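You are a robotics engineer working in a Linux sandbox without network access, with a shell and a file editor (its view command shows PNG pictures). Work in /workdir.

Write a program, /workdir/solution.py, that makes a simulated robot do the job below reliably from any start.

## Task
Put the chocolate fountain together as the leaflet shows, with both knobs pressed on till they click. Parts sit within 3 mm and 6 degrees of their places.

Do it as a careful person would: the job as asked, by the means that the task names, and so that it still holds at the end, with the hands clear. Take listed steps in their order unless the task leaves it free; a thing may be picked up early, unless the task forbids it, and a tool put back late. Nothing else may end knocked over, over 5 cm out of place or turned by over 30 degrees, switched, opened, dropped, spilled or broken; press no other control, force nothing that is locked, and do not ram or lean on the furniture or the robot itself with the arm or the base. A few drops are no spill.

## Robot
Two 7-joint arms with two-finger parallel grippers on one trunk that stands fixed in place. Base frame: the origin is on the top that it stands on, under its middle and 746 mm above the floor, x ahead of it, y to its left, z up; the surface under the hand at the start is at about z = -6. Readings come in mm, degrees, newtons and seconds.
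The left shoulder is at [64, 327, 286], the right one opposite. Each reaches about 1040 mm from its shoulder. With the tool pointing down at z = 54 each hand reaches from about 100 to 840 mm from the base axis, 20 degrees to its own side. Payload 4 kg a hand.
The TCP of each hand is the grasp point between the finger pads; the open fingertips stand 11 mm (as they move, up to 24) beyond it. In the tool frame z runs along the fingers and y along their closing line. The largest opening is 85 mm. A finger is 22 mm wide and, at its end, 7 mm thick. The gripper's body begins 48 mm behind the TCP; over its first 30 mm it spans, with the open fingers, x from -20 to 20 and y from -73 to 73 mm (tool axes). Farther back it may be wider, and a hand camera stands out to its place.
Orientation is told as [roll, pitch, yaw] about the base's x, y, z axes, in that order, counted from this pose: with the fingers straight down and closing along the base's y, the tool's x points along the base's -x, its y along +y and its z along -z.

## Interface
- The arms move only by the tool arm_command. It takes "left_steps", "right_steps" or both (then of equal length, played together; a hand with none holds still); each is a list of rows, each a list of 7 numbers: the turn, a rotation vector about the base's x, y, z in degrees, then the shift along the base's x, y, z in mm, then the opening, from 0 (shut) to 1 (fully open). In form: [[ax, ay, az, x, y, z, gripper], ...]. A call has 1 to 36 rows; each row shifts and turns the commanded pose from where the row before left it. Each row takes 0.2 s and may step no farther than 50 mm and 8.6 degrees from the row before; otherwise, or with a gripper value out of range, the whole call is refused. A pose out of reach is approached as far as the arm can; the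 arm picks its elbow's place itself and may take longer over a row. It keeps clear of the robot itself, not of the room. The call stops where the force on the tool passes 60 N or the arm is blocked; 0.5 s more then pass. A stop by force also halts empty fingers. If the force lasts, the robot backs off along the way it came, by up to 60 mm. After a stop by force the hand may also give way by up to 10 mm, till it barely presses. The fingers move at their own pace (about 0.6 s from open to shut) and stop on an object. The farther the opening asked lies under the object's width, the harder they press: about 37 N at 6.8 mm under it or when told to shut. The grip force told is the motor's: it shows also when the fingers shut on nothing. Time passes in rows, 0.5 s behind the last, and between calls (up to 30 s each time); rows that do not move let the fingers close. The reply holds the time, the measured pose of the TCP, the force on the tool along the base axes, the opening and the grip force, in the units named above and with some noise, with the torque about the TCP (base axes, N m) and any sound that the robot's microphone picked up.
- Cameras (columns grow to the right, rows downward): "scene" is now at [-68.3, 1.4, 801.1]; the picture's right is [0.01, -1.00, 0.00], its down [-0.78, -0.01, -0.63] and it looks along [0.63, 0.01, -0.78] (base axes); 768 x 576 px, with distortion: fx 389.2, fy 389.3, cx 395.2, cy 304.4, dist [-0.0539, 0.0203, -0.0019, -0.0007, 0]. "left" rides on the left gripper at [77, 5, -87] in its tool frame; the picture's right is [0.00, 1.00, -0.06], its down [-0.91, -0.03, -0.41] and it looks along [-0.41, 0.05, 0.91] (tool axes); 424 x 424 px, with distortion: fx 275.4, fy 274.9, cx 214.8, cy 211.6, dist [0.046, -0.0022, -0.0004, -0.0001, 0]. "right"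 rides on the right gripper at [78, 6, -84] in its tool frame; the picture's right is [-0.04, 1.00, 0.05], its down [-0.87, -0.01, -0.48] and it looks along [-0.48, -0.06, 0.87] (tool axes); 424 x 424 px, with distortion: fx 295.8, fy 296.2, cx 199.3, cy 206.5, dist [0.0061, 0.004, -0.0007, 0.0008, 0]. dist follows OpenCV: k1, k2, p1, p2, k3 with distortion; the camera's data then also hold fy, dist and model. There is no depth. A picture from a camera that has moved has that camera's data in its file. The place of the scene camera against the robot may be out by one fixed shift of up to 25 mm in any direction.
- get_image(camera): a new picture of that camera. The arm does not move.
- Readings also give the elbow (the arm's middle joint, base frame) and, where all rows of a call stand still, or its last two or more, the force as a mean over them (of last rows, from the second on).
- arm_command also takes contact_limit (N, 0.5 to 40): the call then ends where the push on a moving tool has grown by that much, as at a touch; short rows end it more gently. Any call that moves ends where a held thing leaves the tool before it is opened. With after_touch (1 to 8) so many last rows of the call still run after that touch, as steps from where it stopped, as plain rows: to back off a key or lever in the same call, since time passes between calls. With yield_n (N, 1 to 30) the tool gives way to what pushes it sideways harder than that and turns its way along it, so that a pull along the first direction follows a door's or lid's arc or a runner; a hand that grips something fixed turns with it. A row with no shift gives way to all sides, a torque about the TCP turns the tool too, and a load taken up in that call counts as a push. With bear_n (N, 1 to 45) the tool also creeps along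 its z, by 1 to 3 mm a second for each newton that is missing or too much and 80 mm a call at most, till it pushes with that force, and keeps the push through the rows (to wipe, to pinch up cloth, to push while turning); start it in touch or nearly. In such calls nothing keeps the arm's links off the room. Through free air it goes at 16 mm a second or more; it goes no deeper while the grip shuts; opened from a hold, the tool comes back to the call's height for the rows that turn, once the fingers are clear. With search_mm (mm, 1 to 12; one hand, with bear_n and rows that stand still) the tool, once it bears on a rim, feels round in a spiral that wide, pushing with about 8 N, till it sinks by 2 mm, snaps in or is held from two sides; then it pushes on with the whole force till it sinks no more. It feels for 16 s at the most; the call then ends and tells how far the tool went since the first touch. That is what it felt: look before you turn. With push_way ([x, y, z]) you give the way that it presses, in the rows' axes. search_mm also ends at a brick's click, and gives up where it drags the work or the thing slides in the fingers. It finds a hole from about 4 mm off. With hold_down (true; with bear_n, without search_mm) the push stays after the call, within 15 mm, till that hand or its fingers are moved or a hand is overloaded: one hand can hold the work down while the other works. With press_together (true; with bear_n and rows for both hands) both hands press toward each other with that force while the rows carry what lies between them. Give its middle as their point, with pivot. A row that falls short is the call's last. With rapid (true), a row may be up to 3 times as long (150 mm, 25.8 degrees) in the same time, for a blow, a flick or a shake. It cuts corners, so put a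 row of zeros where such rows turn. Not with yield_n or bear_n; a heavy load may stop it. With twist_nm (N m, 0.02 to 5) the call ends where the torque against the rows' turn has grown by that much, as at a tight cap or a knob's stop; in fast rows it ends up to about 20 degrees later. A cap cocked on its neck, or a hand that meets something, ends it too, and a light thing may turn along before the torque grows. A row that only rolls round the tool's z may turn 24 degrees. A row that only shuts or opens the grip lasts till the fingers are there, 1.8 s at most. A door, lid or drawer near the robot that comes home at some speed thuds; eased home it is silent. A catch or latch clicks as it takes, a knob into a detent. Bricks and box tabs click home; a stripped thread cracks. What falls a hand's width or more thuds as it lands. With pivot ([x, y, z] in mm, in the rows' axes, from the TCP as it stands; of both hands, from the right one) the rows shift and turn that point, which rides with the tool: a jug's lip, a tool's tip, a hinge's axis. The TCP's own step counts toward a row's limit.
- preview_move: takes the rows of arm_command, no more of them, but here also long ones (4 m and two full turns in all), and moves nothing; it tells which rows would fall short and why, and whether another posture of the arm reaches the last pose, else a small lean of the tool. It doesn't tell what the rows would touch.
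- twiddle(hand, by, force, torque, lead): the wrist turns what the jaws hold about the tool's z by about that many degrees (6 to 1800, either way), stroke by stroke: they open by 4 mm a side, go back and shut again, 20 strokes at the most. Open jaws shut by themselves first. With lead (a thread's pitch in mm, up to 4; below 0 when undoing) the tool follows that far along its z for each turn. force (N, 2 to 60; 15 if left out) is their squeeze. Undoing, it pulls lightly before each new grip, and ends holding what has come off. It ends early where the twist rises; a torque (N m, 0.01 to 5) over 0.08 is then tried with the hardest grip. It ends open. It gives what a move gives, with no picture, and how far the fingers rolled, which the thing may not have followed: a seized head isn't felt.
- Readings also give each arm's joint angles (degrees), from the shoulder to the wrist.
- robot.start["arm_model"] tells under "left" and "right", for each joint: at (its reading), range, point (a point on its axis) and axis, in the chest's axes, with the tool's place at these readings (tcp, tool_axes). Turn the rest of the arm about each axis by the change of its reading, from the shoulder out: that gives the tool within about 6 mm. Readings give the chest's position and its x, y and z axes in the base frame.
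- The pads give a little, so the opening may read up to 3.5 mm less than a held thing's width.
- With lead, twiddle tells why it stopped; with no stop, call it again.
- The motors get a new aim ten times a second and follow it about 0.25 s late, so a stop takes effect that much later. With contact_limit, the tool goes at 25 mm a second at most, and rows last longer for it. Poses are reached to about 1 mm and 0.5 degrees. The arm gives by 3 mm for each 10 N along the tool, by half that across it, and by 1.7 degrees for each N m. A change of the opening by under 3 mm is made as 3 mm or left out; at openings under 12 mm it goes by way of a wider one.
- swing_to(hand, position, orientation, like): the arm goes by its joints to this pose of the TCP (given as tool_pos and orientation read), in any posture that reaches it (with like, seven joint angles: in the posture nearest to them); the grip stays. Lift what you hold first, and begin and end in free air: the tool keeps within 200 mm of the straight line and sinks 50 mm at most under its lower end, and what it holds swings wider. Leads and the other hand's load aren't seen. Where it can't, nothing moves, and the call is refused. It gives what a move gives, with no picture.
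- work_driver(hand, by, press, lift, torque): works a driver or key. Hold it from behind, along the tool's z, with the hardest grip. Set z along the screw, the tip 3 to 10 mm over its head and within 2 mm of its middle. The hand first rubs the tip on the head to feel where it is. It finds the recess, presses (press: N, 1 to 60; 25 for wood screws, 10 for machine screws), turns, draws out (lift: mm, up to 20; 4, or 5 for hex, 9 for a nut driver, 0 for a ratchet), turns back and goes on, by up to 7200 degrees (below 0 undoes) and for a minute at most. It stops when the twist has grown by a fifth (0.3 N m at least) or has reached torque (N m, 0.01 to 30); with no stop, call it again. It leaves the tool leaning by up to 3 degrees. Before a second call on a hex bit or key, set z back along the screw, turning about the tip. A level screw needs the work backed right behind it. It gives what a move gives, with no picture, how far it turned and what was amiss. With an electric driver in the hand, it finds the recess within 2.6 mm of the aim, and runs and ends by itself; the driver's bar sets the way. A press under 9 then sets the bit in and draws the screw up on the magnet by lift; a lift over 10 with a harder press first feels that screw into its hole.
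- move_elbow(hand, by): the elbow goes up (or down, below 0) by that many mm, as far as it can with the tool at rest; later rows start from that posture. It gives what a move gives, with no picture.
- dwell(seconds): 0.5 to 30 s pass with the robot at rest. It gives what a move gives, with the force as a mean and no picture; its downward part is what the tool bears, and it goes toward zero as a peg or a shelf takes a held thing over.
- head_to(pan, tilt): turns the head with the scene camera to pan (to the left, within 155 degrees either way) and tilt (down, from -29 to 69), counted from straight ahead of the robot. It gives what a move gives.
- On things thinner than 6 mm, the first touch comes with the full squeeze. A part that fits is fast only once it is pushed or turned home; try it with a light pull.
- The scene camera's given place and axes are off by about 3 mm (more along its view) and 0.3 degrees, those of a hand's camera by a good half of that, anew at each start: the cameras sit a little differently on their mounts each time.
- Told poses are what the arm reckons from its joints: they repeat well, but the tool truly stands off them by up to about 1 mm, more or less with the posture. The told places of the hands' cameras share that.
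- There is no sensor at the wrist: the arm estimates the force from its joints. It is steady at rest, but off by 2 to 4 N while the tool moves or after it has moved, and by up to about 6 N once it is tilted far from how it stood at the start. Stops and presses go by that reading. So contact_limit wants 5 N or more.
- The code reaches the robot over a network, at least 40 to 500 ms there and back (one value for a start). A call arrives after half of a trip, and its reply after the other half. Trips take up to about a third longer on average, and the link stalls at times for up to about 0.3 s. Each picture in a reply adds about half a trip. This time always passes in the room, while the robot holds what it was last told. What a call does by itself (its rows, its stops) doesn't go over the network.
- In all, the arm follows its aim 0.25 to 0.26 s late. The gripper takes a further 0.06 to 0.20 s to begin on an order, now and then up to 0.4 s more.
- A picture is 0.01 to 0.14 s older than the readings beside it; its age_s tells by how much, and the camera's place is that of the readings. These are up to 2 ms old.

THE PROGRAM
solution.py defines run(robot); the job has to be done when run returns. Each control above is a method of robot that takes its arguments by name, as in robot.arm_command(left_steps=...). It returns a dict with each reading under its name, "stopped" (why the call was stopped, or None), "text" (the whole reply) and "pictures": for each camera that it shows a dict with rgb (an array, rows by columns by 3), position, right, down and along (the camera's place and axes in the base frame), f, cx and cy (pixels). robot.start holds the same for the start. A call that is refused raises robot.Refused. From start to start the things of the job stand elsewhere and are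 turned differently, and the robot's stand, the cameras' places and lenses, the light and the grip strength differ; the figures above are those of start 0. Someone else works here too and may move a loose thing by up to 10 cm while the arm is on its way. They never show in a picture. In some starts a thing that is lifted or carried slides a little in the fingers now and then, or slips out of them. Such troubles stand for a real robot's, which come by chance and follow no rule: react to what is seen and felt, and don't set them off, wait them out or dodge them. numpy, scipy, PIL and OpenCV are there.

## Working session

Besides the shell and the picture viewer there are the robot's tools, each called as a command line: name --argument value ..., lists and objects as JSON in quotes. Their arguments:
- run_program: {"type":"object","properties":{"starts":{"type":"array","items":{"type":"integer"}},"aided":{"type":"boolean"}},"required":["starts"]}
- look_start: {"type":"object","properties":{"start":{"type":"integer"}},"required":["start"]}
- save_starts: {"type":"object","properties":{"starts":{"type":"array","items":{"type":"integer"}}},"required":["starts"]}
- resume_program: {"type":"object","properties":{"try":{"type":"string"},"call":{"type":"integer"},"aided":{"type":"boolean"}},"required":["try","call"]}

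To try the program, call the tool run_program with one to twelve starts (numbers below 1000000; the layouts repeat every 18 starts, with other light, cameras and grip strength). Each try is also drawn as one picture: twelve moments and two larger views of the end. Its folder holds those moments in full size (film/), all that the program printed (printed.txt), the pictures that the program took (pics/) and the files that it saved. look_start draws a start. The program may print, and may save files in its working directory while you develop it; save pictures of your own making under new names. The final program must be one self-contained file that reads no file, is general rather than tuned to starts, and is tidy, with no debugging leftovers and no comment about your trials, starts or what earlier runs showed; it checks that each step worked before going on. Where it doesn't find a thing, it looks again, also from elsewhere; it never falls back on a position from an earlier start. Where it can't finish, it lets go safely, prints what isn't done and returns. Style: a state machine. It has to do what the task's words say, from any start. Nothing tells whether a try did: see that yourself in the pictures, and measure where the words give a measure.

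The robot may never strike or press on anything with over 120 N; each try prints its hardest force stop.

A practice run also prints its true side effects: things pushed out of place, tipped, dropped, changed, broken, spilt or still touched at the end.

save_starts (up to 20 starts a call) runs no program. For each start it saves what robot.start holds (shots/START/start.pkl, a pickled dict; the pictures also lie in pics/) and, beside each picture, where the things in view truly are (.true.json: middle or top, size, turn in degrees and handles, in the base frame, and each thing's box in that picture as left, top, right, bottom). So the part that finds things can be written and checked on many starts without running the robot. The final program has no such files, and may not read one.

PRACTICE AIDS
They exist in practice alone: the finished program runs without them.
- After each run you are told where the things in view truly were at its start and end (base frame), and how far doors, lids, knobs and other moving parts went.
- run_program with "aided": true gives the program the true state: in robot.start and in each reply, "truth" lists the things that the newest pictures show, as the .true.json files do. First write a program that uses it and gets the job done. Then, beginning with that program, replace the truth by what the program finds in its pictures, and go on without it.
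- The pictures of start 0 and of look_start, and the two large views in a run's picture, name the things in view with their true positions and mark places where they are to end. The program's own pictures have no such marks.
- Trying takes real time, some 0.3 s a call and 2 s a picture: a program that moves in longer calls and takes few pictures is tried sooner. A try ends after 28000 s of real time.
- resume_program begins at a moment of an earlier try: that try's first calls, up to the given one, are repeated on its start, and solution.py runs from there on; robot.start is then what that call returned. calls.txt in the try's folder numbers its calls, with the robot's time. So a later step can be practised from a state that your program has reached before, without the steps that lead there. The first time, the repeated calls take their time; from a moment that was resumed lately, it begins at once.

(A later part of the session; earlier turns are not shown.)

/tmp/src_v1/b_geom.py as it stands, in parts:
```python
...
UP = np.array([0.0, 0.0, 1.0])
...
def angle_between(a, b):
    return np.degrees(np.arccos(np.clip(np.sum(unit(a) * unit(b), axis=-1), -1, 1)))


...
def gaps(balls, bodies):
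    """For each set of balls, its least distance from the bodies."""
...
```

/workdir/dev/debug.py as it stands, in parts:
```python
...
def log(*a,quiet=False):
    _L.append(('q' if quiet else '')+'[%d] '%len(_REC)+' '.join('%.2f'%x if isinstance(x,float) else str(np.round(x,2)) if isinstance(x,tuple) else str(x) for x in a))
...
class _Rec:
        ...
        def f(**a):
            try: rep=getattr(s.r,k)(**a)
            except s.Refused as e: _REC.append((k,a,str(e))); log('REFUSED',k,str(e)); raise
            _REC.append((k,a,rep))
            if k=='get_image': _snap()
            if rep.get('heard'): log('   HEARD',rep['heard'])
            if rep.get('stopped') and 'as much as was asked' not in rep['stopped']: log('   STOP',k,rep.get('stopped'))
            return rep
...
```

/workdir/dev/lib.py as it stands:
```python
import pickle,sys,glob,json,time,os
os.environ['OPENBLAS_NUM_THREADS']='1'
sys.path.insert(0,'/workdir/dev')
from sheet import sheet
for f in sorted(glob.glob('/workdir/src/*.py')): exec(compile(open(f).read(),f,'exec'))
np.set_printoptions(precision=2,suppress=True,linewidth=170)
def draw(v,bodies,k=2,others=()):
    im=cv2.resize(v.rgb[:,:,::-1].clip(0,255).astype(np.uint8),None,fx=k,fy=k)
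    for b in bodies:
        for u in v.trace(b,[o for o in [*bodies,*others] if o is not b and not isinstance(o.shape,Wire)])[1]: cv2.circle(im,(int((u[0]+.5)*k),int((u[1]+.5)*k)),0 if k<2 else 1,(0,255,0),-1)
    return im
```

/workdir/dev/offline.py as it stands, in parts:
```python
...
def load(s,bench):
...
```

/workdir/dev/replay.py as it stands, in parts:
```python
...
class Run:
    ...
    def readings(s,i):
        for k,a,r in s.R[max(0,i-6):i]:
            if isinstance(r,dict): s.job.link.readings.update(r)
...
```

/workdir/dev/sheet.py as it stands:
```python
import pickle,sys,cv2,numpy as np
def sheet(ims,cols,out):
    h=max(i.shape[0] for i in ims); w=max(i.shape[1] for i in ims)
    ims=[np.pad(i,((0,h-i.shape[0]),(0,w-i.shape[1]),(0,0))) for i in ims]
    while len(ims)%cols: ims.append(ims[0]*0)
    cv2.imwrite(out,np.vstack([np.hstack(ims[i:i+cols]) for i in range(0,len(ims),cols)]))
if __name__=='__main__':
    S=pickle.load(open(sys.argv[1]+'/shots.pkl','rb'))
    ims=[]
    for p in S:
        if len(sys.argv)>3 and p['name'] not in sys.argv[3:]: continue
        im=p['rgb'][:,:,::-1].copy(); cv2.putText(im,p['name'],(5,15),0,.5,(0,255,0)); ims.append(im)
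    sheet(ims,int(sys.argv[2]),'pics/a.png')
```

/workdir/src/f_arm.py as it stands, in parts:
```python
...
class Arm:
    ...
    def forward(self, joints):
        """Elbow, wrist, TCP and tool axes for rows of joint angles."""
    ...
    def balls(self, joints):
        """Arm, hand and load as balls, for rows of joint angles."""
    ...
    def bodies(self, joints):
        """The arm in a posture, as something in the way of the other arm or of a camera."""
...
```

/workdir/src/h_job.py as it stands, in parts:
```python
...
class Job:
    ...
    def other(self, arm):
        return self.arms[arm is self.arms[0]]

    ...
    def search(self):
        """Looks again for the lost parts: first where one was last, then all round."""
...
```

```bash
cd /workdir && cat > /tmp/a.py <<'E'
exec(open('/workdir/dev/replay.py').read())
rows=[]
for s in range(55,67):
    r=Run(f'013_start{s}'); j=r.job; j.link.readings=dict(r.start)
    for i,(k,a,rep) in enumerate(r.R,1):
        if k=='swing_to':
            arm=j.arms[a['hand']=='right']; o=j.other(arm)
            rows.append(dict(s=s,i=i,hand=a['hand'],q0=arm.joints,q1=np.array(a['like']),qo=o.joints,ok=isinstance(rep,dict),msg=rep if not isinstance(rep,dict) else rep['text'][:0],w=arm.width,wo=o.width,
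              f1=arm.forward(np.array(a['like'])),f0=arm.forward(arm.joints),fo=o.forward(o.joints),sh=arm.shoulder,sho=o.shoulder,
              qe=np.array(rep[a['hand']+'_joint angles']) if isinstance(rep,dict) else None,dt=(rep['clock']-j.link.readings['clock']) if isinstance(rep,dict) else 0,
              gap=gaps(arm.balls(np.array([a['like']])),o.bodies(o.joints))[0],
              gapp=gaps(arm.balls(np.linspace(arm.joints,a['like'],20)),o.bodies(o.joints)).min()))
        if isinstance(rep,dict): j.link.readings.update(rep)
pickle.dump(rows,open('/tmp/sw.pkl','wb'))
print(len(rows),sum(not x['ok'] for x in rows))
for x in rows:
    if not x['ok']: print(x['s'],x['i'],x['hand'][0],x['q1'].round().astype(int),x['f1'][2].round().astype(int),'tilt',round(angle_between(x['f1'][3][:,2],-UP)),'gap',round(x['gap']),round(x['gapp']),'dq',(x['q1']-x['q0']).round().astype(int))
E
python3 /tmp/a.py
```

```text
2307 58
55 257 l [ -8  84 -25  64 -72  84 142] [618  -9 147] tilt 99 gap 60 60 dq [  7  85 -29 -30 -71   6 138]
56 246 l [-24 101 -75  42 -11  98 107] [596 138 170] tilt 99 gap 60 60 dq [ -8  51 -43 -26  -5  10  52]
56 249 l [-16  86 -25  46 -53 107 127] [589 132 166] tilt 96 gap 60 60 dq [  9  87 -19 -47 -52  29 123]
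56 378 l [-23  96 -75  46 -11  97 104] [575 113 212] tilt 96 gap 60 60 dq [ -6  49 -42 -24  -5  10  50]
56 384 l [-27  70 -25  99 103 -79 -17] [559 115 202] tilt 99 gap 60 60 dq [ -1  18  -5   1  26 -40  -5]
56 389 l [-60 101 -75 112 -25  28 131] [513 148 217] tilt 99 gap 60 60 dq [-19  51 -36   9 -11 -25  63]
56 420 l [-40  76 -50  96 -53  60 144] [548 111 224] tilt 96 gap 60 60 dq [-12  39 -26   1 -27  -8  71]
56 423 l [-18  76 -25  70 -57  96 138] [547  97 206] tilt 98 gap 60 60 dq [  4  77 -22 -23 -57  18 133]
57 108 r [-32  80 -25  81 -52  91 149] [ 518 -192  145] tilt 99 gap 60 60 dq [-11  81 -22 -13 -51  13 145]
57 113 r [-34  77 -25  97 119 -79 -17] [ 503 -160  139] tilt 97 gap 60 60 dq [ -3  20  -5   1  30 -39  -5]
58 79 r [-29  83 -25  77 -63  82 151] [ 597 -159  110] tilt 96 gap 60 60 dq [ -1  84 -17 -16 -62   4 147]
58 261 l [-22 101 -75  33 -10 100 106] [630 143 159] tilt 96 gap 60 60 dq [ -5  51 -42 -30  -4  11  50]
59 102 r [-29  83 -25  81 116 -82 -25] [ 580 -155  108] tilt 97 gap 60 60 dq [ -3  21  -6  -3  29 -39  -7]
59 144 r [-18  94 -75  33 -17  98 101] [ 644 -101  249] tilt 99 gap 60 60 dq [  2  48 -36 -30  -8  10  48]
59 202 l [-44  78 -50  76 -38  83 125] [563 221 243] tilt 96 gap 60 60 dq [-10  40 -23  -9 -18   2  60]
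59 211 l [-26  61   0 121 105 -96   2] [438 186 212] tilt 97 gap 60 60 dq [  0  16   2   7  27 -44  -1]
59 216 r [-12  40   0 109 106 -54 -39] [ 565 -186  149] tilt 52 gap 60 60 dq [-19   3  25  15  15 -68  28]
59 217 r [  0  44 -12  82 113 -39 -58] [721 -36 244] tilt 56 gap 60 60 dq [ -8   7  12 -13  23 -52   9]
59 321 l [-26  96 -50  46 -35  93 123] [626 146 131] tilt 100 gap 60 60 dq [-13  98 -56 -47 -34  15 119]
60 92 r [-34  91 -50  61 -30  89 125] [ 573 -180  145] tilt 97 gap 60 60 dq [-16  92 -51 -32 -30  10 122]
60 121 r [-30  91 -75  54 -17  89 103] [ 600 -141  265] tilt 99 gap 60 60 dq [ -7  47 -39 -20  -7   5  49]
60 163 l [-23 105 -75  34  -8 100 110] [615 152 121] tilt 98 gap 60 60 dq [ -7  53 -42 -30  -4  11  53]
60 166 l [-32  80 -50  61 -40  91 118] [599 167 266] tilt 98 gap 60 60 dq [ -7  81 -44 -32 -39  13 114]
60 173 l [-41  59 -25 113 112 -82 -17] [470 185 264] tilt 99 gap 60 60 dq [ -4  15  -5   5  28 -40  -5]
60 241 r [-29  86 -50  62 -36  88 123] [ 579 -134  197] tilt 98 gap 60 60 dq [ -4  87 -44 -32 -35  10 119]
60 246 r [-25  75 -25  68 124 -96 -45] [ 580 -161  204] tilt 96 gap 60 60 dq [  0  19  -5  -7  32 -43 -13]
60 308 l [-26  98 -75  48 -13  91 106] [598 115 200] tilt 98 gap 60 60 dq [ -9  50 -43 -23  -6   7  51]
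60 311 l [-11  89 -25  39 -58 109 122] [606  94 177] tilt 100 gap 60 60 dq [ 11  90 -22 -55 -58  31 119]
60 318 l [-27  71 -25  97 110 -78 -20] [534 109 178] tilt 96 gap 60 60 dq [ -1  18  -5   1  28 -39  -7]
60 414 l [-33  73 -25 114  96 -74   3] [514 126 174] tilt 98 gap 60 60 dq [ -3  18  -5   5  24 -39   0]
60 418 l [-20  83 -25  66 -62  92 141] [600 114 155] tilt 100 gap 60 60 dq [  2  84 -22 -28 -61  14 137]
60 492 l [-27  66 -25 107 100 -77 -12] [530  97 219] tilt 98 gap 60 60 dq [ -2  17  -6   4  25 -39  -4]
60 496 l [-22  72 -25  81 -59  90 143] [537 113 211] tilt 97 gap 60 60 dq [  0  73 -21 -13 -59  13 140]
60 499 l [-51  96 -75 108 -29  32 130] [512  95 234] tilt 99 gap 60 60 dq [-14  49 -36   7 -14 -23  63]
61 240 l [-21  99 -75  36 -12  99 105] [625 124 185] tilt 98 gap 60 45 dq [ -1  50 -38 -24  -5   6  50]
61 243 l [-19  83 -25  52 -52 105 129] [582 149 176] tilt 96 gap 60 60 dq [  3  84 -22 -41 -52  28 125]
61 296 r [-26  89 -50  55 -35  95 120] [ 581 -132  198] tilt 100 gap 60 60 dq [-11  90 -54 -39 -35  17 116]
61 393 l [-25  83 -50  53 -41  95 116] [604 131 258] tilt 100 gap 60 60 dq [  0  85 -44 -40 -40  17 112]
61 398 l [-32  56 -25 120  94 -79  -9] [498 123 282] tilt 99 gap 60 60 dq [ -1  14  -4   6  24 -40  -4]
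61 403 l [-53  94 -75 106 -31  34 131] [535 124 246] tilt 99 gap 60 60 dq [-15  48 -35   7 -15 -22  63]
62 106 r [-28  91 -50  58 -31  90 124] [ 574 -137  149] tilt 97 gap 60 60 dq [ -5  93 -46 -36 -31  12 120]
62 111 r [-27  74 -25  96 113 -79 -19] [ 520 -112  165] tilt 97 gap 60 60 dq [ -1  19  -5   0  29 -40  -6]
62 224 r [-30  69 -25 126  87 -77  14] [ 480 -104  213] tilt 100 gap 60 60 dq [ -3  17  -6   8  22 -39   2]
62 229 r [-26  84 -50  60 -34  92 120] [ 561 -125  214] tilt 96 gap 60 60 dq [ -2  85 -44 -33 -33  14 116]
62 431 l [-35  97 -75  52 -12  91 106] [604 193 203] tilt 99 gap 60 60 dq [-12  49 -42 -21  -5   6  51]
62 437 l [-34  70 -25 106 103 -77 -10] [537 152 196] tilt 99 gap 60 60 dq [ -2  18  -4   4  25 -40  -3]
62 441 l [-28  70 -25  83 -62  88 145] [561 154 221] tilt 97 gap 60 60 dq [ -6  71 -22 -10 -62  11 141]
62 535 l [-29  91 -75  51 -14  96 102] [577 154 257] tilt 96 gap 60 60 dq [ -5  46 -38 -21  -6   8  48]
63 240 l [-24  99 -75  40 -12  97 106] [617 141 187] tilt 98 gap 60 60 dq [ -8  50 -43 -27  -6  10  51]
64 324 l [ -9  76 -25  76 -72  84 146] [564 -13 196] tilt 100 gap 60 60 dq [ 10  77 -24 -18 -71   6 142]
64 326 l [-11  85 -50  47 -39  93 113] [586   8 241] tilt 96 gap 60 60 dq [  9  86 -49 -47 -38  15 110]
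64 401 l [ -8  77 -25  61 -63  94 132] [572   9 217] tilt 98 gap 60 60 dq [ 12  79 -24 -32 -62  16 128]
65 134 r [-49  57 -25 119 104 -81 -11] [ 494 -239  279] tilt 100 gap 60 60 dq [ -8  14  -6   6  26 -41  -4]
65 207 r [-43  84 -50  71 -34  84 126] [ 572 -233  190] tilt 96 gap 60 60 dq [-16  43 -28 -11 -17   3  61]
65 257 l [-19  53 -25 126  69 -77   4] [525  52 281] tilt 96 gap 60 60 dq [ -2  14  -7   8  18 -39   0]
65 271 l [-19  75 -25  86 107 -79 -25] [573  58 169] tilt 98 gap 60 60 dq [  1  19  -5  -2  27 -40  -8]
65 389 l [-19  73 -25  91  99 -77 -20] [592  55 186] tilt 99 gap 60 60 dq [ -1  19  -7  -1  25 -39  -6]
66 239 l [-18  83 -25  70 -70  84 147] [629  79 138] tilt 99 gap 60 60 dq [ -5  85 -30 -23 -70   6 143]
```

```bash
cd /workdir && cat > /tmp/a.py <<'E'
exec(open('/workdir/dev/replay.py').read())
rows=pickle.load(open('/tmp/sw.pkl','rb'))
T=lambda f: angle_between(f[3][:,2],-UP)
print(sorted(round(T(x['f1']),1) for x in rows if x['ok'])[-15:])
print(sorted(round(T(x['f0']),1) for x in rows if x['ok'])[-15:])
print(sum(x['ok'] and x['q0'][5]*x['q1'][5]<0 for x in rows))
print('posture mismatch',sorted(round(np.abs(x['qe']-x['q1']).max()) for x in rows if x['ok'])[-20:])
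for x in rows:
    if x['s']==59 and 195<x['i']<222: print(x['i'],x['ok'],x['hand'][0],x['q0'].round().astype(int),x['q1'].round().astype(int),x['f0'][2].round(),x['f1'][2].round(),round(T(x['f0'])),round(T(x['f1'])),x['qo'].round().astype(int),x['w'])
print('time in swings per run',sum(x['dt'] for x in rows)/12, np.percentile([x['dt'] for x in rows],[10,50,90]))
E
python3 /tmp/a.py; python3 dev/rec.py 013_start59 calls 186-226 | cut -c1-250; sed -n '/^\[18[0-9]\]/,/^\[22[6]\]/p' runs/013_start59/log.txt | cut -c1-200
```

```text
[np.float64(94.5), np.float64(94.6), np.float64(94.7), np.float64(94.7), np.float64(94.7), np.float64(94.7), np.float64(94.8), np.float64(94.8), np.float64(94.8), np.float64(94.9), np.float64(95.1), np.float64(95.1), np.float64(97.2), np.float64(98.3), np.float64(98.3)]
[np.float64(94.3), np.float64(94.5), np.float64(94.6), np.float64(94.6), np.float64(94.7), np.float64(94.7), np.float64(94.7), np.float64(94.8), np.float64(94.8), np.float64(94.8), np.float64(95.0), np.float64(95.2), np.float64(97.1), np.float64(97.2), np.float64(98.1)]
154
posture mismatch [13, 13, 13, 14, 15, 15, 15, 15, 15, 16, 16, 16, 16, 17, 17, 17, 17, 17, 17, 17]
196 True l [-12  -2   6  94   0  78   4] [-27  86 -50  41 -22  93 113] [400. 440. 389.] [651. 194. 150.] 10 80 [  58   47   -1   62   52   85 -110] 85.3
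199 True l [-26  86 -49  41 -23  93 113] [-19  -1   0  94  -1  78   4] [650. 194. 150.] [400. 440. 390.] 80 10 [  58   47   -1   62   52   85 -110] 85.3
200 True r [  58   47   -1   62   52   85 -110] [  56   31    0   93   65   52 -107] [565.  27. 280.] [563.  25. 280.] 52 52 [-25  -1  -6  93  -1  78   4] 42.4
201 True l [-25  -1  -6  93  -1  78   4] [-34  38 -28  85 -19  80  65] [400. 441. 390.] [490. 293. 238.] 10 41 [  56   31    0   93   65   53 -107] 85.3
202 False l [-34  38 -27  84 -20  81  65] [-44  78 -50  76 -38  83 125] [491. 293. 238.] [563. 221. 243.] 41 96 [  56   31    0   93   65   53 -107] 85.3
203 True l [-34  38 -27  84 -20  81  65] [-19  -1   0  94  -1  78   4] [491. 293. 238.] [400. 440. 390.] 41 10 [  56   31    0   93   65   53 -107] 85.3
204 True r [  56   31    0   93   65   53 -107] [  56   29    0   91   63   55 -103] [564.  25. 281.] [564.  25. 306.] 52 52 [-23  -1  -4  94  -1  78   4] 42.4
205 True r [  56   29   -1   91   63   55 -103] [  41   34  -25   90   74   66 -107] [563.  26. 305.] [557.  27. 285.] 52 51 [-23  -1  -4  94  -1  78   4] 42.4
206 True r [  43   33  -22   90   72   65 -106] [  27   39  -50   90   85   78 -111] [558.  27. 285.] [563.  25. 305.] 51 52 [-23  -1  -4  94  -1  78   4] 42.4
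207 True r [  27   39  -50   89   85   78 -110] [  27   41  -50   92   87   78 -114] [564.  25. 305.] [563.  25. 280.] 52 52 [-23  -1  -4  94  -1  78   4] 42.4
208 True l [-23  -1  -4  94  -1  78   4] [-24  14  -3 100  26  34   4] [400. 440. 390.] [552. 598. 312.] 10 36 [  27   40  -48   92   86   77 -114] 85.3
209 True l [-22  14   0 100  25  34   4] [-25  30  -2 107  52  -9   3] [551. 598. 312.] [676. 546. 216.] 36 49 [  27   40  -48   92   86   77 -114] 85.3
210 True l [-24  30  -1 108  51 -10   4] [-26  45  -1 114  79 -53   3] [676. 546. 217.] [631. 326. 128.] 49 59 [  27   40  -48   92   86   77 -114] 85.3
211 False l [-26  46  -2 115  79 -52   3] [-26  61   0 121 105 -96   2] [631. 326. 128.] [438. 186. 212.] 59 97 [  27   40  -48   92   86   77 -114] 85.3
212 True l [-26  46  -2 115  79 -52   3] [-23  22  -1 104  39  13   4] [631. 326. 128.] [624. 598. 269.] 59 44 [  27   40  -48   92   86   77 -114] 85.3
213 True l [-22  22  -1 104  38  13   4] [-19  -1   0  94  -1  78   4] [624. 598. 268.] [400. 440. 390.] 44 10 [  27   40  -48   92   86   77 -114] 85.3
214 True r [  27   40  -48   92   86   77 -114] [ 27  33 -50  80  78  81 -97] [564.  25. 280.] [564.  25. 390.] 52 52 [-21  -1  -2  93   0  78   4] 42.4
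215 True r [ 27  33 -50  80  78  82 -97] [  8  36 -25  95  92  14 -68] [564.  25. 391.] [716. -44. 242.] 52 50 [-21  -1  -2  93   0  78   4] 42.4
216 False r [  8  36 -25  94  91  14 -67] [-12  40   0 109 106 -54 -39] [716. -44. 243.] [ 565. -186.  149.] 50 52 [-21  -1  -2  93   0  78   4] 42.4
217 False r [  8  36 -25  94  91  14 -67] [  0  44 -12  82 113 -39 -58] [716. -44. 243.] [721. -36. 244.] 50 56 [-21  -1  -2  93   0  78   4] 42.4
218 True r [  8  36 -25  94  91  14 -67] [  42   50    0   91   50   72 -143] [716. -44. 243.] [ 529. -212.  119.] 50 52 [-21  -1  -2  93   0  78   4] 42.4
219 True r [  42   50    1   91   49   72 -142] [  42   53    0   92   51   71 -145] [ 530. -212.  119.] [ 529. -212.   94.] 52 52 [-21  -1  -2  93   0  78   4] 42.4
time in swings per run 750.8583333333335 [1.4 3.2 7.2]
186 arm_command {'right_steps': ('2x sum', [0.0, 0.0, 0.0, 0.0, 0.0, 0.0], 60.6)} -> (460.2, [506.6, -265.0, 93.1], [0.0, 2.6, 0.3], 61.1, 0.1, '', {"right joints allow a turn about the tool's z of": [100.0, -340.0]})
187 arm_command {'right_steps': ('10x sum', [-0.0, -0.0, 0.0, -4.2, -28.6, -21.6], 60.6), 'contact_limit': 7} -> (463.1, [502.9, -294.5, 70.8], [0.8, 2.8, 0.0], 61.1, 0.1, '', {"right joints allow a turn about the tool's z of": [100.0, -340.0]})
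188 get_image {'camera': 'right'} -> (None, None, None, None, None, '', {'taken': ''})
189 arm_command {'right_steps': ('9x sum', [0.0, -0.0, -0.0, -4.4, -26.6, -21.5], 60.6), 'contact_limit': 7} -> (466.3, [498.5, -321.4, 49.2], [0.3, 2.2, 1.4], 61.1, 0.0, '', {"right joints allow a turn about the tool's z of": [100.0, -350.0]})
190 get_image {'camera': 'right'} -> (None, None, None, None, None, '', {'taken': ''})
191 arm_command {'right_steps': ('1x sum', [0.0, -0.0, -0.0, -0.3, 0.4, 0.0], 60.6)} -> (468.0, [498.5, -321.3, 49.2], [0.5, 2.6, 1.2], 61.1, 0.0, '', {"right joints allow a turn about the tool's z of": [100.0, -350.0]})
192 arm_command {'right_steps': ('2x sum', [0.0, 0.0, 0.0, 0.0, 0.0, 0.0], 32.6)} -> (469.6, [498.5, -321.3, 49.2], [0.6, 2.8, 2.1], 42.4, 40.8, '', {"right joints allow a turn about the tool's z of": [100.0, -350.0]})
193 arm_command {'right_steps': ('9x sum', [0.0, -0.0, 0.0, 0.0, 0.0, 45.0], 32.6), 'contact_limit': 15} -> (472.3, [498.5, -321.1, 94.4], [0.2, 2.7, -0.5], 42.4, 41.3, '', {"right joints allow a turn about the tool's z of": [110.0, -340.0]})
194 swing_to {'hand': 'right', 'position': [507.8, -13.0, 390.1], 'orientation': [0.0, 51.9, 140.1], 'like': [61.0, 33.3, 0.0, 67.1, 50.6, 92.0, -104.8]} -> (475.8, [507.3, -12.5, 390.0], [2.1, 2.5, -4.1], 42.4, 40.6, '', {})
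195 swing_to {'hand': 'right', 'position': [564.9, 27.4, 280.1], 'orientation': [0.0, 51.9, 140.1], 'like': [58.1, 46.8, 0.0, 62.2, 51.5, 84.4, -109.9]} -> (477.6, [565.4, 27.3, 279.6], [1.5, 2.5, -3.8], 42.4, 40.3, '', {})
196 swing_to {'hand': 'left', 'position': [651.2, 194.1, 150.4], 'orientation': [0.0, 79.8, 76.4], 'like': [-26.7, 86.4, -50.0, 41.0, -22.3, 93.0, 112.9]} -> (485.2, [651.2, 194.0, 150.6], [-0.2, -0.8, 1.8], 85.3, 0.0, '', {})
197 get_image {'camera': 'right'} -> (None, None, None, None, None, '', {'taken': ''})
198 get_image {'camera': 'left'} -> (None, None, None, None, None, '', {'taken': ''})
199 swing_to {'hand': 'left', 'position': [400.0, 440.0, 390.0], 'orientation': [0.0, 10.0, -165.0], 'like': [-18.6, -1.4, 0.0, 93.5, -0.6, 77.9, 3.7]} -> (493.5, [399.5, 440.4, 390.1], [0.9, -2.2, -1.2], 85.3, 0.1, '', {})
200 swing_to {'hand': 'right', 'position': [563.4, 24.9, 280.1], 'orientation': [-0.0, 51.9, 170.1], 'like': [56.3, 30.8, 0.0, 93.2, 65.2, 52.5, -107.2]} -> (496.2, [563.3, 24.6, 280.5], [2.5, 2.0, -2.8], 42.4, 40.9, '', {})
201 swing_to {'hand': 'left', 'position': [490.1, 292.7, 237.6], 'orientation': [35.8, 20.4, 137.4], 'like': [-34.1, 38.2, -27.8, 84.5, -19.5, 80.3, 64.7]} -> (501.4, [490.5, 292.3, 237.5], [-0.7, 0.6, 2.1], 85.3, 0.0, '', {})
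202 swing_to {'hand': 'left', 'position': [563.2, 221.2, 242.7], 'orientation': [180.0, 84.1, -96.8], 'like': [-43.6, 77.7, -50.0, 75.7, -37.9, 82.8, 125.2]} -> it found no way there; nothing moved
203 swing_to {'hand': 'left', 'position': [400.0, 440.0, 390.0], 'orientation': [0.0, 10.0, -165.0], 'like': [-18.6, -1.4, 0.0, 93.5, -0.6, 77.9, 3.7]} -> (505.9, [400.3, 439.6, 390.1], [2.6, -0.5, -2.3], 85.3, 0.0, '', {})
204 swing_to {'hand': 'right', 'position': [563.7, 25.0, 305.5], 'orientation': [0.3, 52.1, 170.3], 'like': [56.4, 29.2, 0.0, 90.9, 62.6, 54.6, -102.7]} -> (507.6, [563.4, 25.0, 305.5], [0.4, 1.2, -2.8], 42.4, 41.4, '', {})
205 swing_to {'hand': 'right', 'position': [557.4, 27.4, 284.7], 'orientation': [5.7, 51.1, 175.3], 'like': [41.4, 33.8, -25.0, 90.4, 73.7, 66.3, -106.6]} -> (509.6, [557.6, 27.3, 285.1], [0.5, 2.3, -2.9], 42.4, 40.3, '', {})
206 swing_to {'hand': 'right', 'position': [563.4, 24.9, 305.1], 'orientation': [0.0, 51.9, 170.1], 'like': [26.5, 38.5, -50.0, 89.9, 84.8, 78.0, -110.5]} -> (512.0, [564.0, 24.5, 304.7], [0.7, 3.2, -2.3], 42.4, 40.9, '', {})
207 swing_to {'hand': 'right', 'position': [563.4, 24.9, 280.1], 'orientation': [0.0, 51.9, 170.1], 'like': [26.5, 40.7, -50.0, 92.0, 87.2, 77.8, -114.2]} -> (513.3, [563.4, 25.0, 279.8], [0.9, 1.7, -1.2], 42.4, 40.2, '', {})
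208 swing_to {'hand': 'left', 'position': [551.5, 597.7, 311.9], 'orientation': [-26.9, 24.8, 174.1], 'like': [-23.6, 14.2, -2.8, 100.5, 25.7, 34.3, 3.6]} -> (517.9, [551.5, 597.8, 311.7], [0.5, -2.5, 1.5], 85.3, 0.2, '', {})
209 swing_to {'hand': 'left', 'position': [675.8, 546.0, 216.3], 'orientation': [-40.2, 30.6, 133.5], 'like': [-24.6, 29.9, -1.9, 107.5, 52.3, -9.2, 3.2]} -> (521.2, [675.3, 545.8, 215.6], [-0.5, 0.0, -0.3], 85.3, 0.1, '', {})
210 swing_to {'hand': 'left', 'position': [631.4, 325.7, 128.4], 'orientation': [-36.3, 50.9, 95.6], 'like': [-25.5, 45.5, -1.0, 114.5, 78.9, -52.6, 2.9]} -> (524.5, [630.7, 325.6, 128.4], [3.4, -2.0, -0.5], 85.3, 0.1, '', {})
211 swing_to {'hand': 'left', 'position': [437.8, 185.6, 211.6], 'orientation': [180.0, 83.2, -78.7], 'like': [-26.5, 61.1, 0.0, 121.5, 105.5, -96.1, 2.5]} -> it found no way there; nothing moved
212 swing_to {'hand': 'left', 'position': [624.0, 598.3, 268.9], 'orientation': [-36.6, 26.8, 154.1], 'like': [-22.5, 22.0, -1.1, 104.1, 39.1, 13.0, 3.5]} -> (529.1, [623.6, 598.0, 268.6], [2.4, -2.2, -1.8], 85.3, 0.1, '', {})
213 swing_to {'hand': 'left', 'position': [400.0, 440.0, 390.0], 'orientation': [0.0, 10.0, -165.0], 'like': [-18.6, -1.4, 0.0, 93.5, -0.6, 77.9, 3.7]} -> (533.4, [399.8, 440.1, 390.2], [2.2, 0.5, -1.0], 85.3, 0.0, '', {})
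214 swing_to {'hand': 'right', 'position': [563.5, 25.2, 390.4], 'orientation': [0.3, 51.8, 170.2], 'like': [27.2, 32.9, -50.0, 80.1, 77.8, 81.2, -97.5]} -> (535.8, [563.7, 25.0, 390.8], [1.4, 2.9, -2.5], 42.4, 40.6, '', {})
215 swing_to {'hand': 'right', 'position': [716.4, -44.5, 242.1], 'orientation': [18.2, 47.9, -133.4], 'like': [7.8, 36.3, -25.0, 94.7, 91.8, 13.6, -68.3]} -> (540.3, [716.0, -44.8, 242.1], [1.2, 1.9, -1.3], 42.4, 40.8, '', {})
216 swing_to {'hand': 'right', 'position': [565.5, -185.7, 149.2], 'orientation': [-0.0, 51.9, -109.9], 'like': [-11.5, 39.7, 0.0, 109.3, 105.7, -54.0, -39.1]} -> it found no way there; nothing moved
217 swing_to {'hand': 'right', 'position': [720.9, -36.4, 244.2], 'orientation': [23.9, 52.6, -89.0], 'like': [-0.2, 43.6, -12.5, 81.7, 113.4, -38.6, -58.5]} -> it found no way there; nothing moved
218 swing_to {'hand': 'right', 'position': [529.4, -212.0, 119.2], 'orientation': [-0.0, 51.9, 110.1], 'like': [41.8, 50.1, 0.0, 91.4, 50.0, 72.5, -142.6]} -> (547.5, [529.7, -211.5, 119.2], [-0.4, 3.5, -0.1], 42.4, 40.3, '', {})
219 swing_to {'hand': 'right', 'position': [529.4, -212.0, 94.2], 'orientation': [-0.0, 51.9, 110.1], 'like': [41.8, 52.8, 0.0, 91.5, 50.8, 70.7, -144.9]} -> (548.6, [529.3, -211.3, 94.1], [-0.3, 2.9, -1.2], 42.4, 41.0, '', {})
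220 get_image {'camera': 'right'} -> (None, None, None, None, None, '', {'taken': ''})
221 arm_command {'right_steps': ('1x sum', [-0.2, -0.2, -0.1, -0.5, -0.2, -0.1], 32.6), 'contact_limit': 6} -> (551.9, [529.3, -212.7, 94.1], [0.4, 3.3, -1.1], 42.4, 40.6, '', {"right joints allow a turn about the tool's z of": [120.0, -330.0]})
222 arm_command {'right_steps': ('19x sum', [0.0, 0.0, -0.0, 0.0, 0.0, -43.5], 32.6), 'contact_limit': 6} -> (556.6, [528.5, -212.4, 50.1], [0.9, 4.1, -0.4], 42.4, 40.8, '', {"right joints allow a turn about the tool's z of": [120.0, -330.0]})
223 arm_command {'right_steps': ('14x sum', [0.0, -0.0, 0.1, -0.0, -0.0, -11.0], 32.6), 'contact_limit': 6} -> (558.6, [529.2, -212.3, 49.2], [1.1, 3.3, 0.4], 42.4, 41.5, 'stopped in row 6 (right hand): the force on the tool changed', {"right joints 
224 arm_command {'right_steps': ('2x sum', [0.0, 0.0, 0.0, 0.0, 0.0, 0.0], 60.6)} -> (560.3, [529.2, -212.3, 49.2], [1.1, 3.2, 0.3], 61.1, 0.1, '', {"right joints allow a turn about the tool's z of": [120.0, -330.0]})
225 arm_command {'right_steps': ('8x sum', [0.0, 0.0, -0.0, -19.0, 51.9, 42.9], 60.6)} -> (562.8, [509.4, -159.9, 92.7], [0.0, 2.3, -0.6], 61.1, 0.0, '', {"right joints allow a turn about the tool's z of": [110.0, -330.0]})
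226 arm_command {'right_steps': ('2x sum', [0.0, 0.0, 0.0, 0.0, 0.0, 0.0], 85.0)} -> (564.3, [509.5, -160.2, 92.3], [-0.1, 2.1, -0.5], 85.3, 0.0, '', {"right joints allow a turn about the tool's z of": [110.0, -330.0]})
[185] look 0.68 [ 0.36 -1.37 -0.01] 0.00
[188] look 0.62 [ 0.22  0.58 -0.  ] 0.00
[190] look 0.53 [-0.29  0.45  0.  ] 0.00
[192] grasp 42.64 42.40 40.8
[193] carry [568.82  23.31  81.2 ] 0.92
q[198] base 0.55 0.56 0.88 [0.14 0.54 0.  ]
q[198] shifts [-0.95  0.07 -0.07] [-0.14 -0.56 -0.13] 85.72
[198] held 2 [0.38 0.38 0.38 0.38 0.2 ] [-0.09 -0.95  0.54] [ 0.   -0.28  0.  ]
[198] SETBACK in align the large tier does not show between the fingers
[199] carry [568.82  23.31  81.2 ] 1.22
[202] REFUSED swing_to it found no way there; nothing moved
[202] SETBACK in watch swing_to was refused: it found no way there; nothing moved
[203] carry [568.82  23.31  81.2 ] 2.06
[211] REFUSED swing_to it found no way there; nothing moved
[211] SETBACK in watch swing_to was refused: it found no way there; nothing moved
[213] carry [ 567.97 -180.59    4.27] 0.78
[216] REFUSED swing_to it found no way there; nothing moved
[216] SETBACK in carry swing_to was refused: it found no way there; nothing moved
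[216] carry [ 567.97 -180.59    4.27] 0.91
[217] REFUSED swing_to it found no way there; nothing moved
[217] SETBACK in carry swing_to was refused: it found no way there; nothing moved
[217] carry [ 530.75 -217.51    4.27] 0.45
q[220] base 0.00 0.00 0.00 [0. 0. 0.]
q[220] shifts [0. 0. 0.] 0.00
[220] held 1 [0.54 0.65 0.62 0.5  0.58] [ 1.19 -0.53 -1.02] [-0.05 -0.25 -0.07]
[223] touch 1.57 -8 [1.1 3.3 0.4]
[223] release 1.57 [1.1 3.3 0.4]
[226] SETBACK in release the large tier had to be set aside
```

```bash
cd /workdir && cat > dev/marks.py <<'E'
import re,glob,sys,collections,numpy as np
D=collections.defaultdict(list)
for f in sorted(sum([glob.glob(f'/workdir/runs/{a}/log.txt') for a in sys.argv[1:]],[])):
    kind=None; s=f.split('start')[-1].split('/')[0]
    for l in open(f):
        m=re.match(r'q?\[(\d+)\] (.*)',l)
        if not m: continue
        i,t=m.groups()
        if t.startswith('== plan'): kind=re.match(r'== plan (.*?) (left|right)',t).group(1)
        elif t.startswith('look'): D['look',kind].append((float(t.split()[1]),s,i))
        elif t.startswith('held ring'): D['held',kind].append((float(t.split()[2]),s,i))
        elif t.startswith('held') or t.startswith('over'):
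            D[t[:4],kind].append((max(map(float,re.search(r'\[(.*?)\]',t).group(1).split())),s,i))
for k in sorted(D):
    v=sorted(D[k]); print(k,len(v),'med',v[len(v)//2][0],' '.join('%.2f(%s/%s)'%x for x in v[:7]))
E
python3 dev/marks.py '013*'; for s in 55 57 59 61 62 63 64 65; do grep -B1 'SETBACK in verify' runs/013_start$s/log.txt | grep over | sed "s/^/$s /"; done; for s in 55 57 59 64; do grep -B22 'SETBACK in retry' runs/013_start$s/log.txt | grep 'touch' | head -3| sed "s/^/$s /"; done
```

```text
('held', 'auger') 24 med 0.38 0.33(63/102) 0.34(61/98) 0.34(63/98) 0.35(61/102) 0.36(56/102) 0.36(56/106) 0.36(62/122)
('held', 'crown') 21 med 0.53 0.46(62/541) 0.46(63/372) 0.47(61/433) 0.47(61/437) 0.48(63/368) 0.51(55/366) 0.51(62/538)
('held', 'heat knob') 80 med 0.45 -0.00(60/622) -0.00(60/631) -0.00(60/636) -0.00(60/642) -0.00(60/651) -0.00(60/660) -0.00(60/669)
('held', 'large tier') 27 med 0.55 0.38(59/198) 0.50(59/251) 0.52(60/216) 0.52(63/168) 0.52(65/178) 0.53(55/190) 0.53(61/173)
('held', 'medium tier') 32 med 0.45 0.28(58/303) 0.30(58/314) 0.35(58/325) 0.36(65/263) 0.38(58/275) 0.39(58/285) 0.40(63/245)
('held', 'motor knob') 34 med 0.43 -0.00(63/439) 0.37(61/500) 0.38(63/436) 0.39(63/450) 0.39(63/454) 0.40(56/529) 0.40(56/532)
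('held', 'seal ring') 24 med 1.0 1.00(55/73) 1.00(55/77) 1.00(56/63) 1.00(56/67) 1.00(57/72) 1.00(57/76) 1.00(58/85)
('held', 'small tier') 23 med 0.55 0.40(63/335) 0.48(63/339) 0.50(56/430) 0.52(56/434) 0.52(59/434) 0.52(65/395) 0.53(62/504)
('held', 'tube') 115 med 0.47 0.29(60/272) 0.34(62/263) 0.36(60/268) 0.37(61/307) 0.37(62/258) 0.40(58/236) 0.40(62/267)
('look', 'auger') 36 med 0.42 0.31(56/86) 0.33(56/91) 0.33(63/87) 0.33(63/89) 0.34(59/88) 0.36(56/89) 0.36(63/84)
('look', 'crown') 34 med 0.64 0.00(60/554) 0.49(63/359) 0.52(60/573) 0.52(62/528) 0.53(62/526) 0.54(62/523) 0.58(59/457)
('look', 'heat knob') 30 med 0.62 0.53(62/573) 0.54(64/440) 0.55(61/457) 0.55(63/391) 0.56(56/488) 0.56(62/571) 0.57(65/449)
('look', 'large tier') 42 med 0.66 0.53(59/190) 0.54(66/166) 0.57(62/183) 0.57(62/185) 0.58(57/179) 0.58(66/164) 0.61(57/177)
('look', 'medium tier') 51 med 0.53 0.05(64/247) 0.06(60/387) 0.39(62/290) 0.43(62/288) 0.46(66/233) 0.47(63/229) 0.48(58/252)
('look', 'motor knob') 24 med 0.55 0.44(63/429) 0.46(61/494) 0.48(64/590) 0.49(55/504) 0.49(56/519) 0.50(56/524) 0.50(57/488)
('look', 'seal ring') 36 med 0.72 0.59(60/52) 0.64(56/51) 0.64(58/71) 0.65(61/56) 0.65(62/64) 0.65(63/55) 0.67(56/46)
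('look', 'small tier') 42 med 0.64 0.04(61/329) 0.05(62/466) 0.52(55/327) 0.55(59/425) 0.57(62/489) 0.57(62/492) 0.59(62/494)
('look', 'tube') 132 med 0.58 0.00(62/357) 0.00(66/414) 0.45(62/355) 0.46(62/352) 0.47(56/315) 0.48(63/287) 0.50(56/313)
('over', 'auger') 12 med 0.4 0.34(58/137) 0.34(66/121) 0.35(61/112) 0.35(62/132) 0.37(63/112) 0.39(65/117) 0.40(56/116)
('over', 'crown') 13 med 0.56 0.00(60/566) 0.00(62/550) 0.00(64/415) 0.48(59/480) 0.50(61/447) 0.52(55/380) 0.56(62/566)
('over', 'heat knob') 13 med 0.61 0.46(56/506) 0.48(61/475) 0.56(63/410) 0.60(55/485) 0.61(62/592) 0.61(64/565) 0.61(65/479)
('over', 'large tier') 12 med 0.64 0.57(60/226) 0.60(61/183) 0.62(59/261) 0.62(63/182) 0.62(64/204) 0.63(58/209) 0.64(65/192)
('over', 'medium tier') 18 med 0.49 0.12(60/398) 0.13(62/302) 0.16(64/257) 0.44(64/286) 0.45(63/259) 0.46(62/332) 0.47(56/305)
('over', 'motor knob') 12 med 0.6 0.49(61/512) 0.50(56/541) 0.56(63/490) 0.57(63/471) 0.59(64/654) 0.59(64/675) 0.60(65/545)
('over', 'seal ring') 12 med 0.7 0.62(63/81) 0.68(59/82) 0.68(62/92) 0.68(64/92) 0.69(55/90) 0.70(58/102) 0.70(60/78)
('over', 'small tier') 12 med 0.56 0.11(62/486) 0.16(61/347) 0.50(62/518) 0.50(63/349) 0.55(60/549) 0.55(61/378) 0.56(64/387)
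('over', 'tube') 41 med 0.44 0.13(59/370) 0.14(62/377) 0.14(66/518) 0.16(66/285) 0.17(66/350) 0.17(66/461) 0.19(66/406)
55 [468] over heat knob 1 [0.65 0.65 0.65] [-0.76  2.73  4.1 ] 2.69
55 [521] over motor knob 1 [0.59 0.59 0.63] [1.91 1.44 4.75] 0.74
59 [598] over motor knob 1 [0.57 0.57 0.63] [0.68 1.72 5.14] 0.59
61 [262] over medium tier 2 [0.47 0.47 0.2 ] [-0.46 -0.06  0.36] 0.24
62 [332] over medium tier 2 [0.46 0.46 0.19] [0.08 0.29 0.19] 0.54
62 [550] over crown 1 [0. 0. 0.] [-0.08  0.16 -0.02] 0.48
62 [592] over heat knob 1 [0.59 0.59 0.61] [1.69 2.   4.58] 2.62
63 [259] over medium tier 2 [0.45 0.45 0.18] [-0.47 -0.37 -0.1 ] 0.69
63 [471] over motor knob 1 [0.51 0.54 0.57] [0.18 2.62 5.98] 0.67
64 [286] over medium tier 2 [0.44 0.44 0.19] [ 0.7  -0.7   0.32] 0.51
64 [415] over crown 1 [0. 0. 0.] [ 0.31 -0.15 -0.18] 0.60
64 [495] over heat knob 1 [0.62 0.62 0.64] [0.59 2.42 4.58] 2.82
64 [654] over motor knob 1 [0.52 0.52 0.59] [0.34 2.14 5.05] 0.75
65 [479] over heat knob 1 [0.58 0.58 0.61] [-1.21  2.42  4.52] 3.39
55 [410] touch 11.73 5.72 [-0.7  0.3 -0.9]
55 [417] touch 12.69 5.72 [-1.  -1.4 -0.4]
55 [427] touch 3.42 -8 [ 1.7  0.2 -0.1]
57 [421] touch 12.02 5.54 [-0.1  0.   2.5]
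57 [428] touch 11.77 5.54 [-1.1 -0.7  1.8]
57 [435] touch 11.52 5.54 [-0.2  0.1  1.1]
59 [513] touch 11.36 5.27 [ 0.2 -1.5  0.1]
59 [520] touch 12.49 5.27 [-1.6 -2.3  1.4]
59 [527] touch 11.97 5.27 [ 1.2 -1.4  0.6]
64 [459] touch 11.92 5.58 [-1.4  1.   0.4]
64 [466] touch 11.98 5.58 [0.5 0.8 1.7]
64 [476] touch 3.37 -8 [ 0.8 -0.2  1. ]
```

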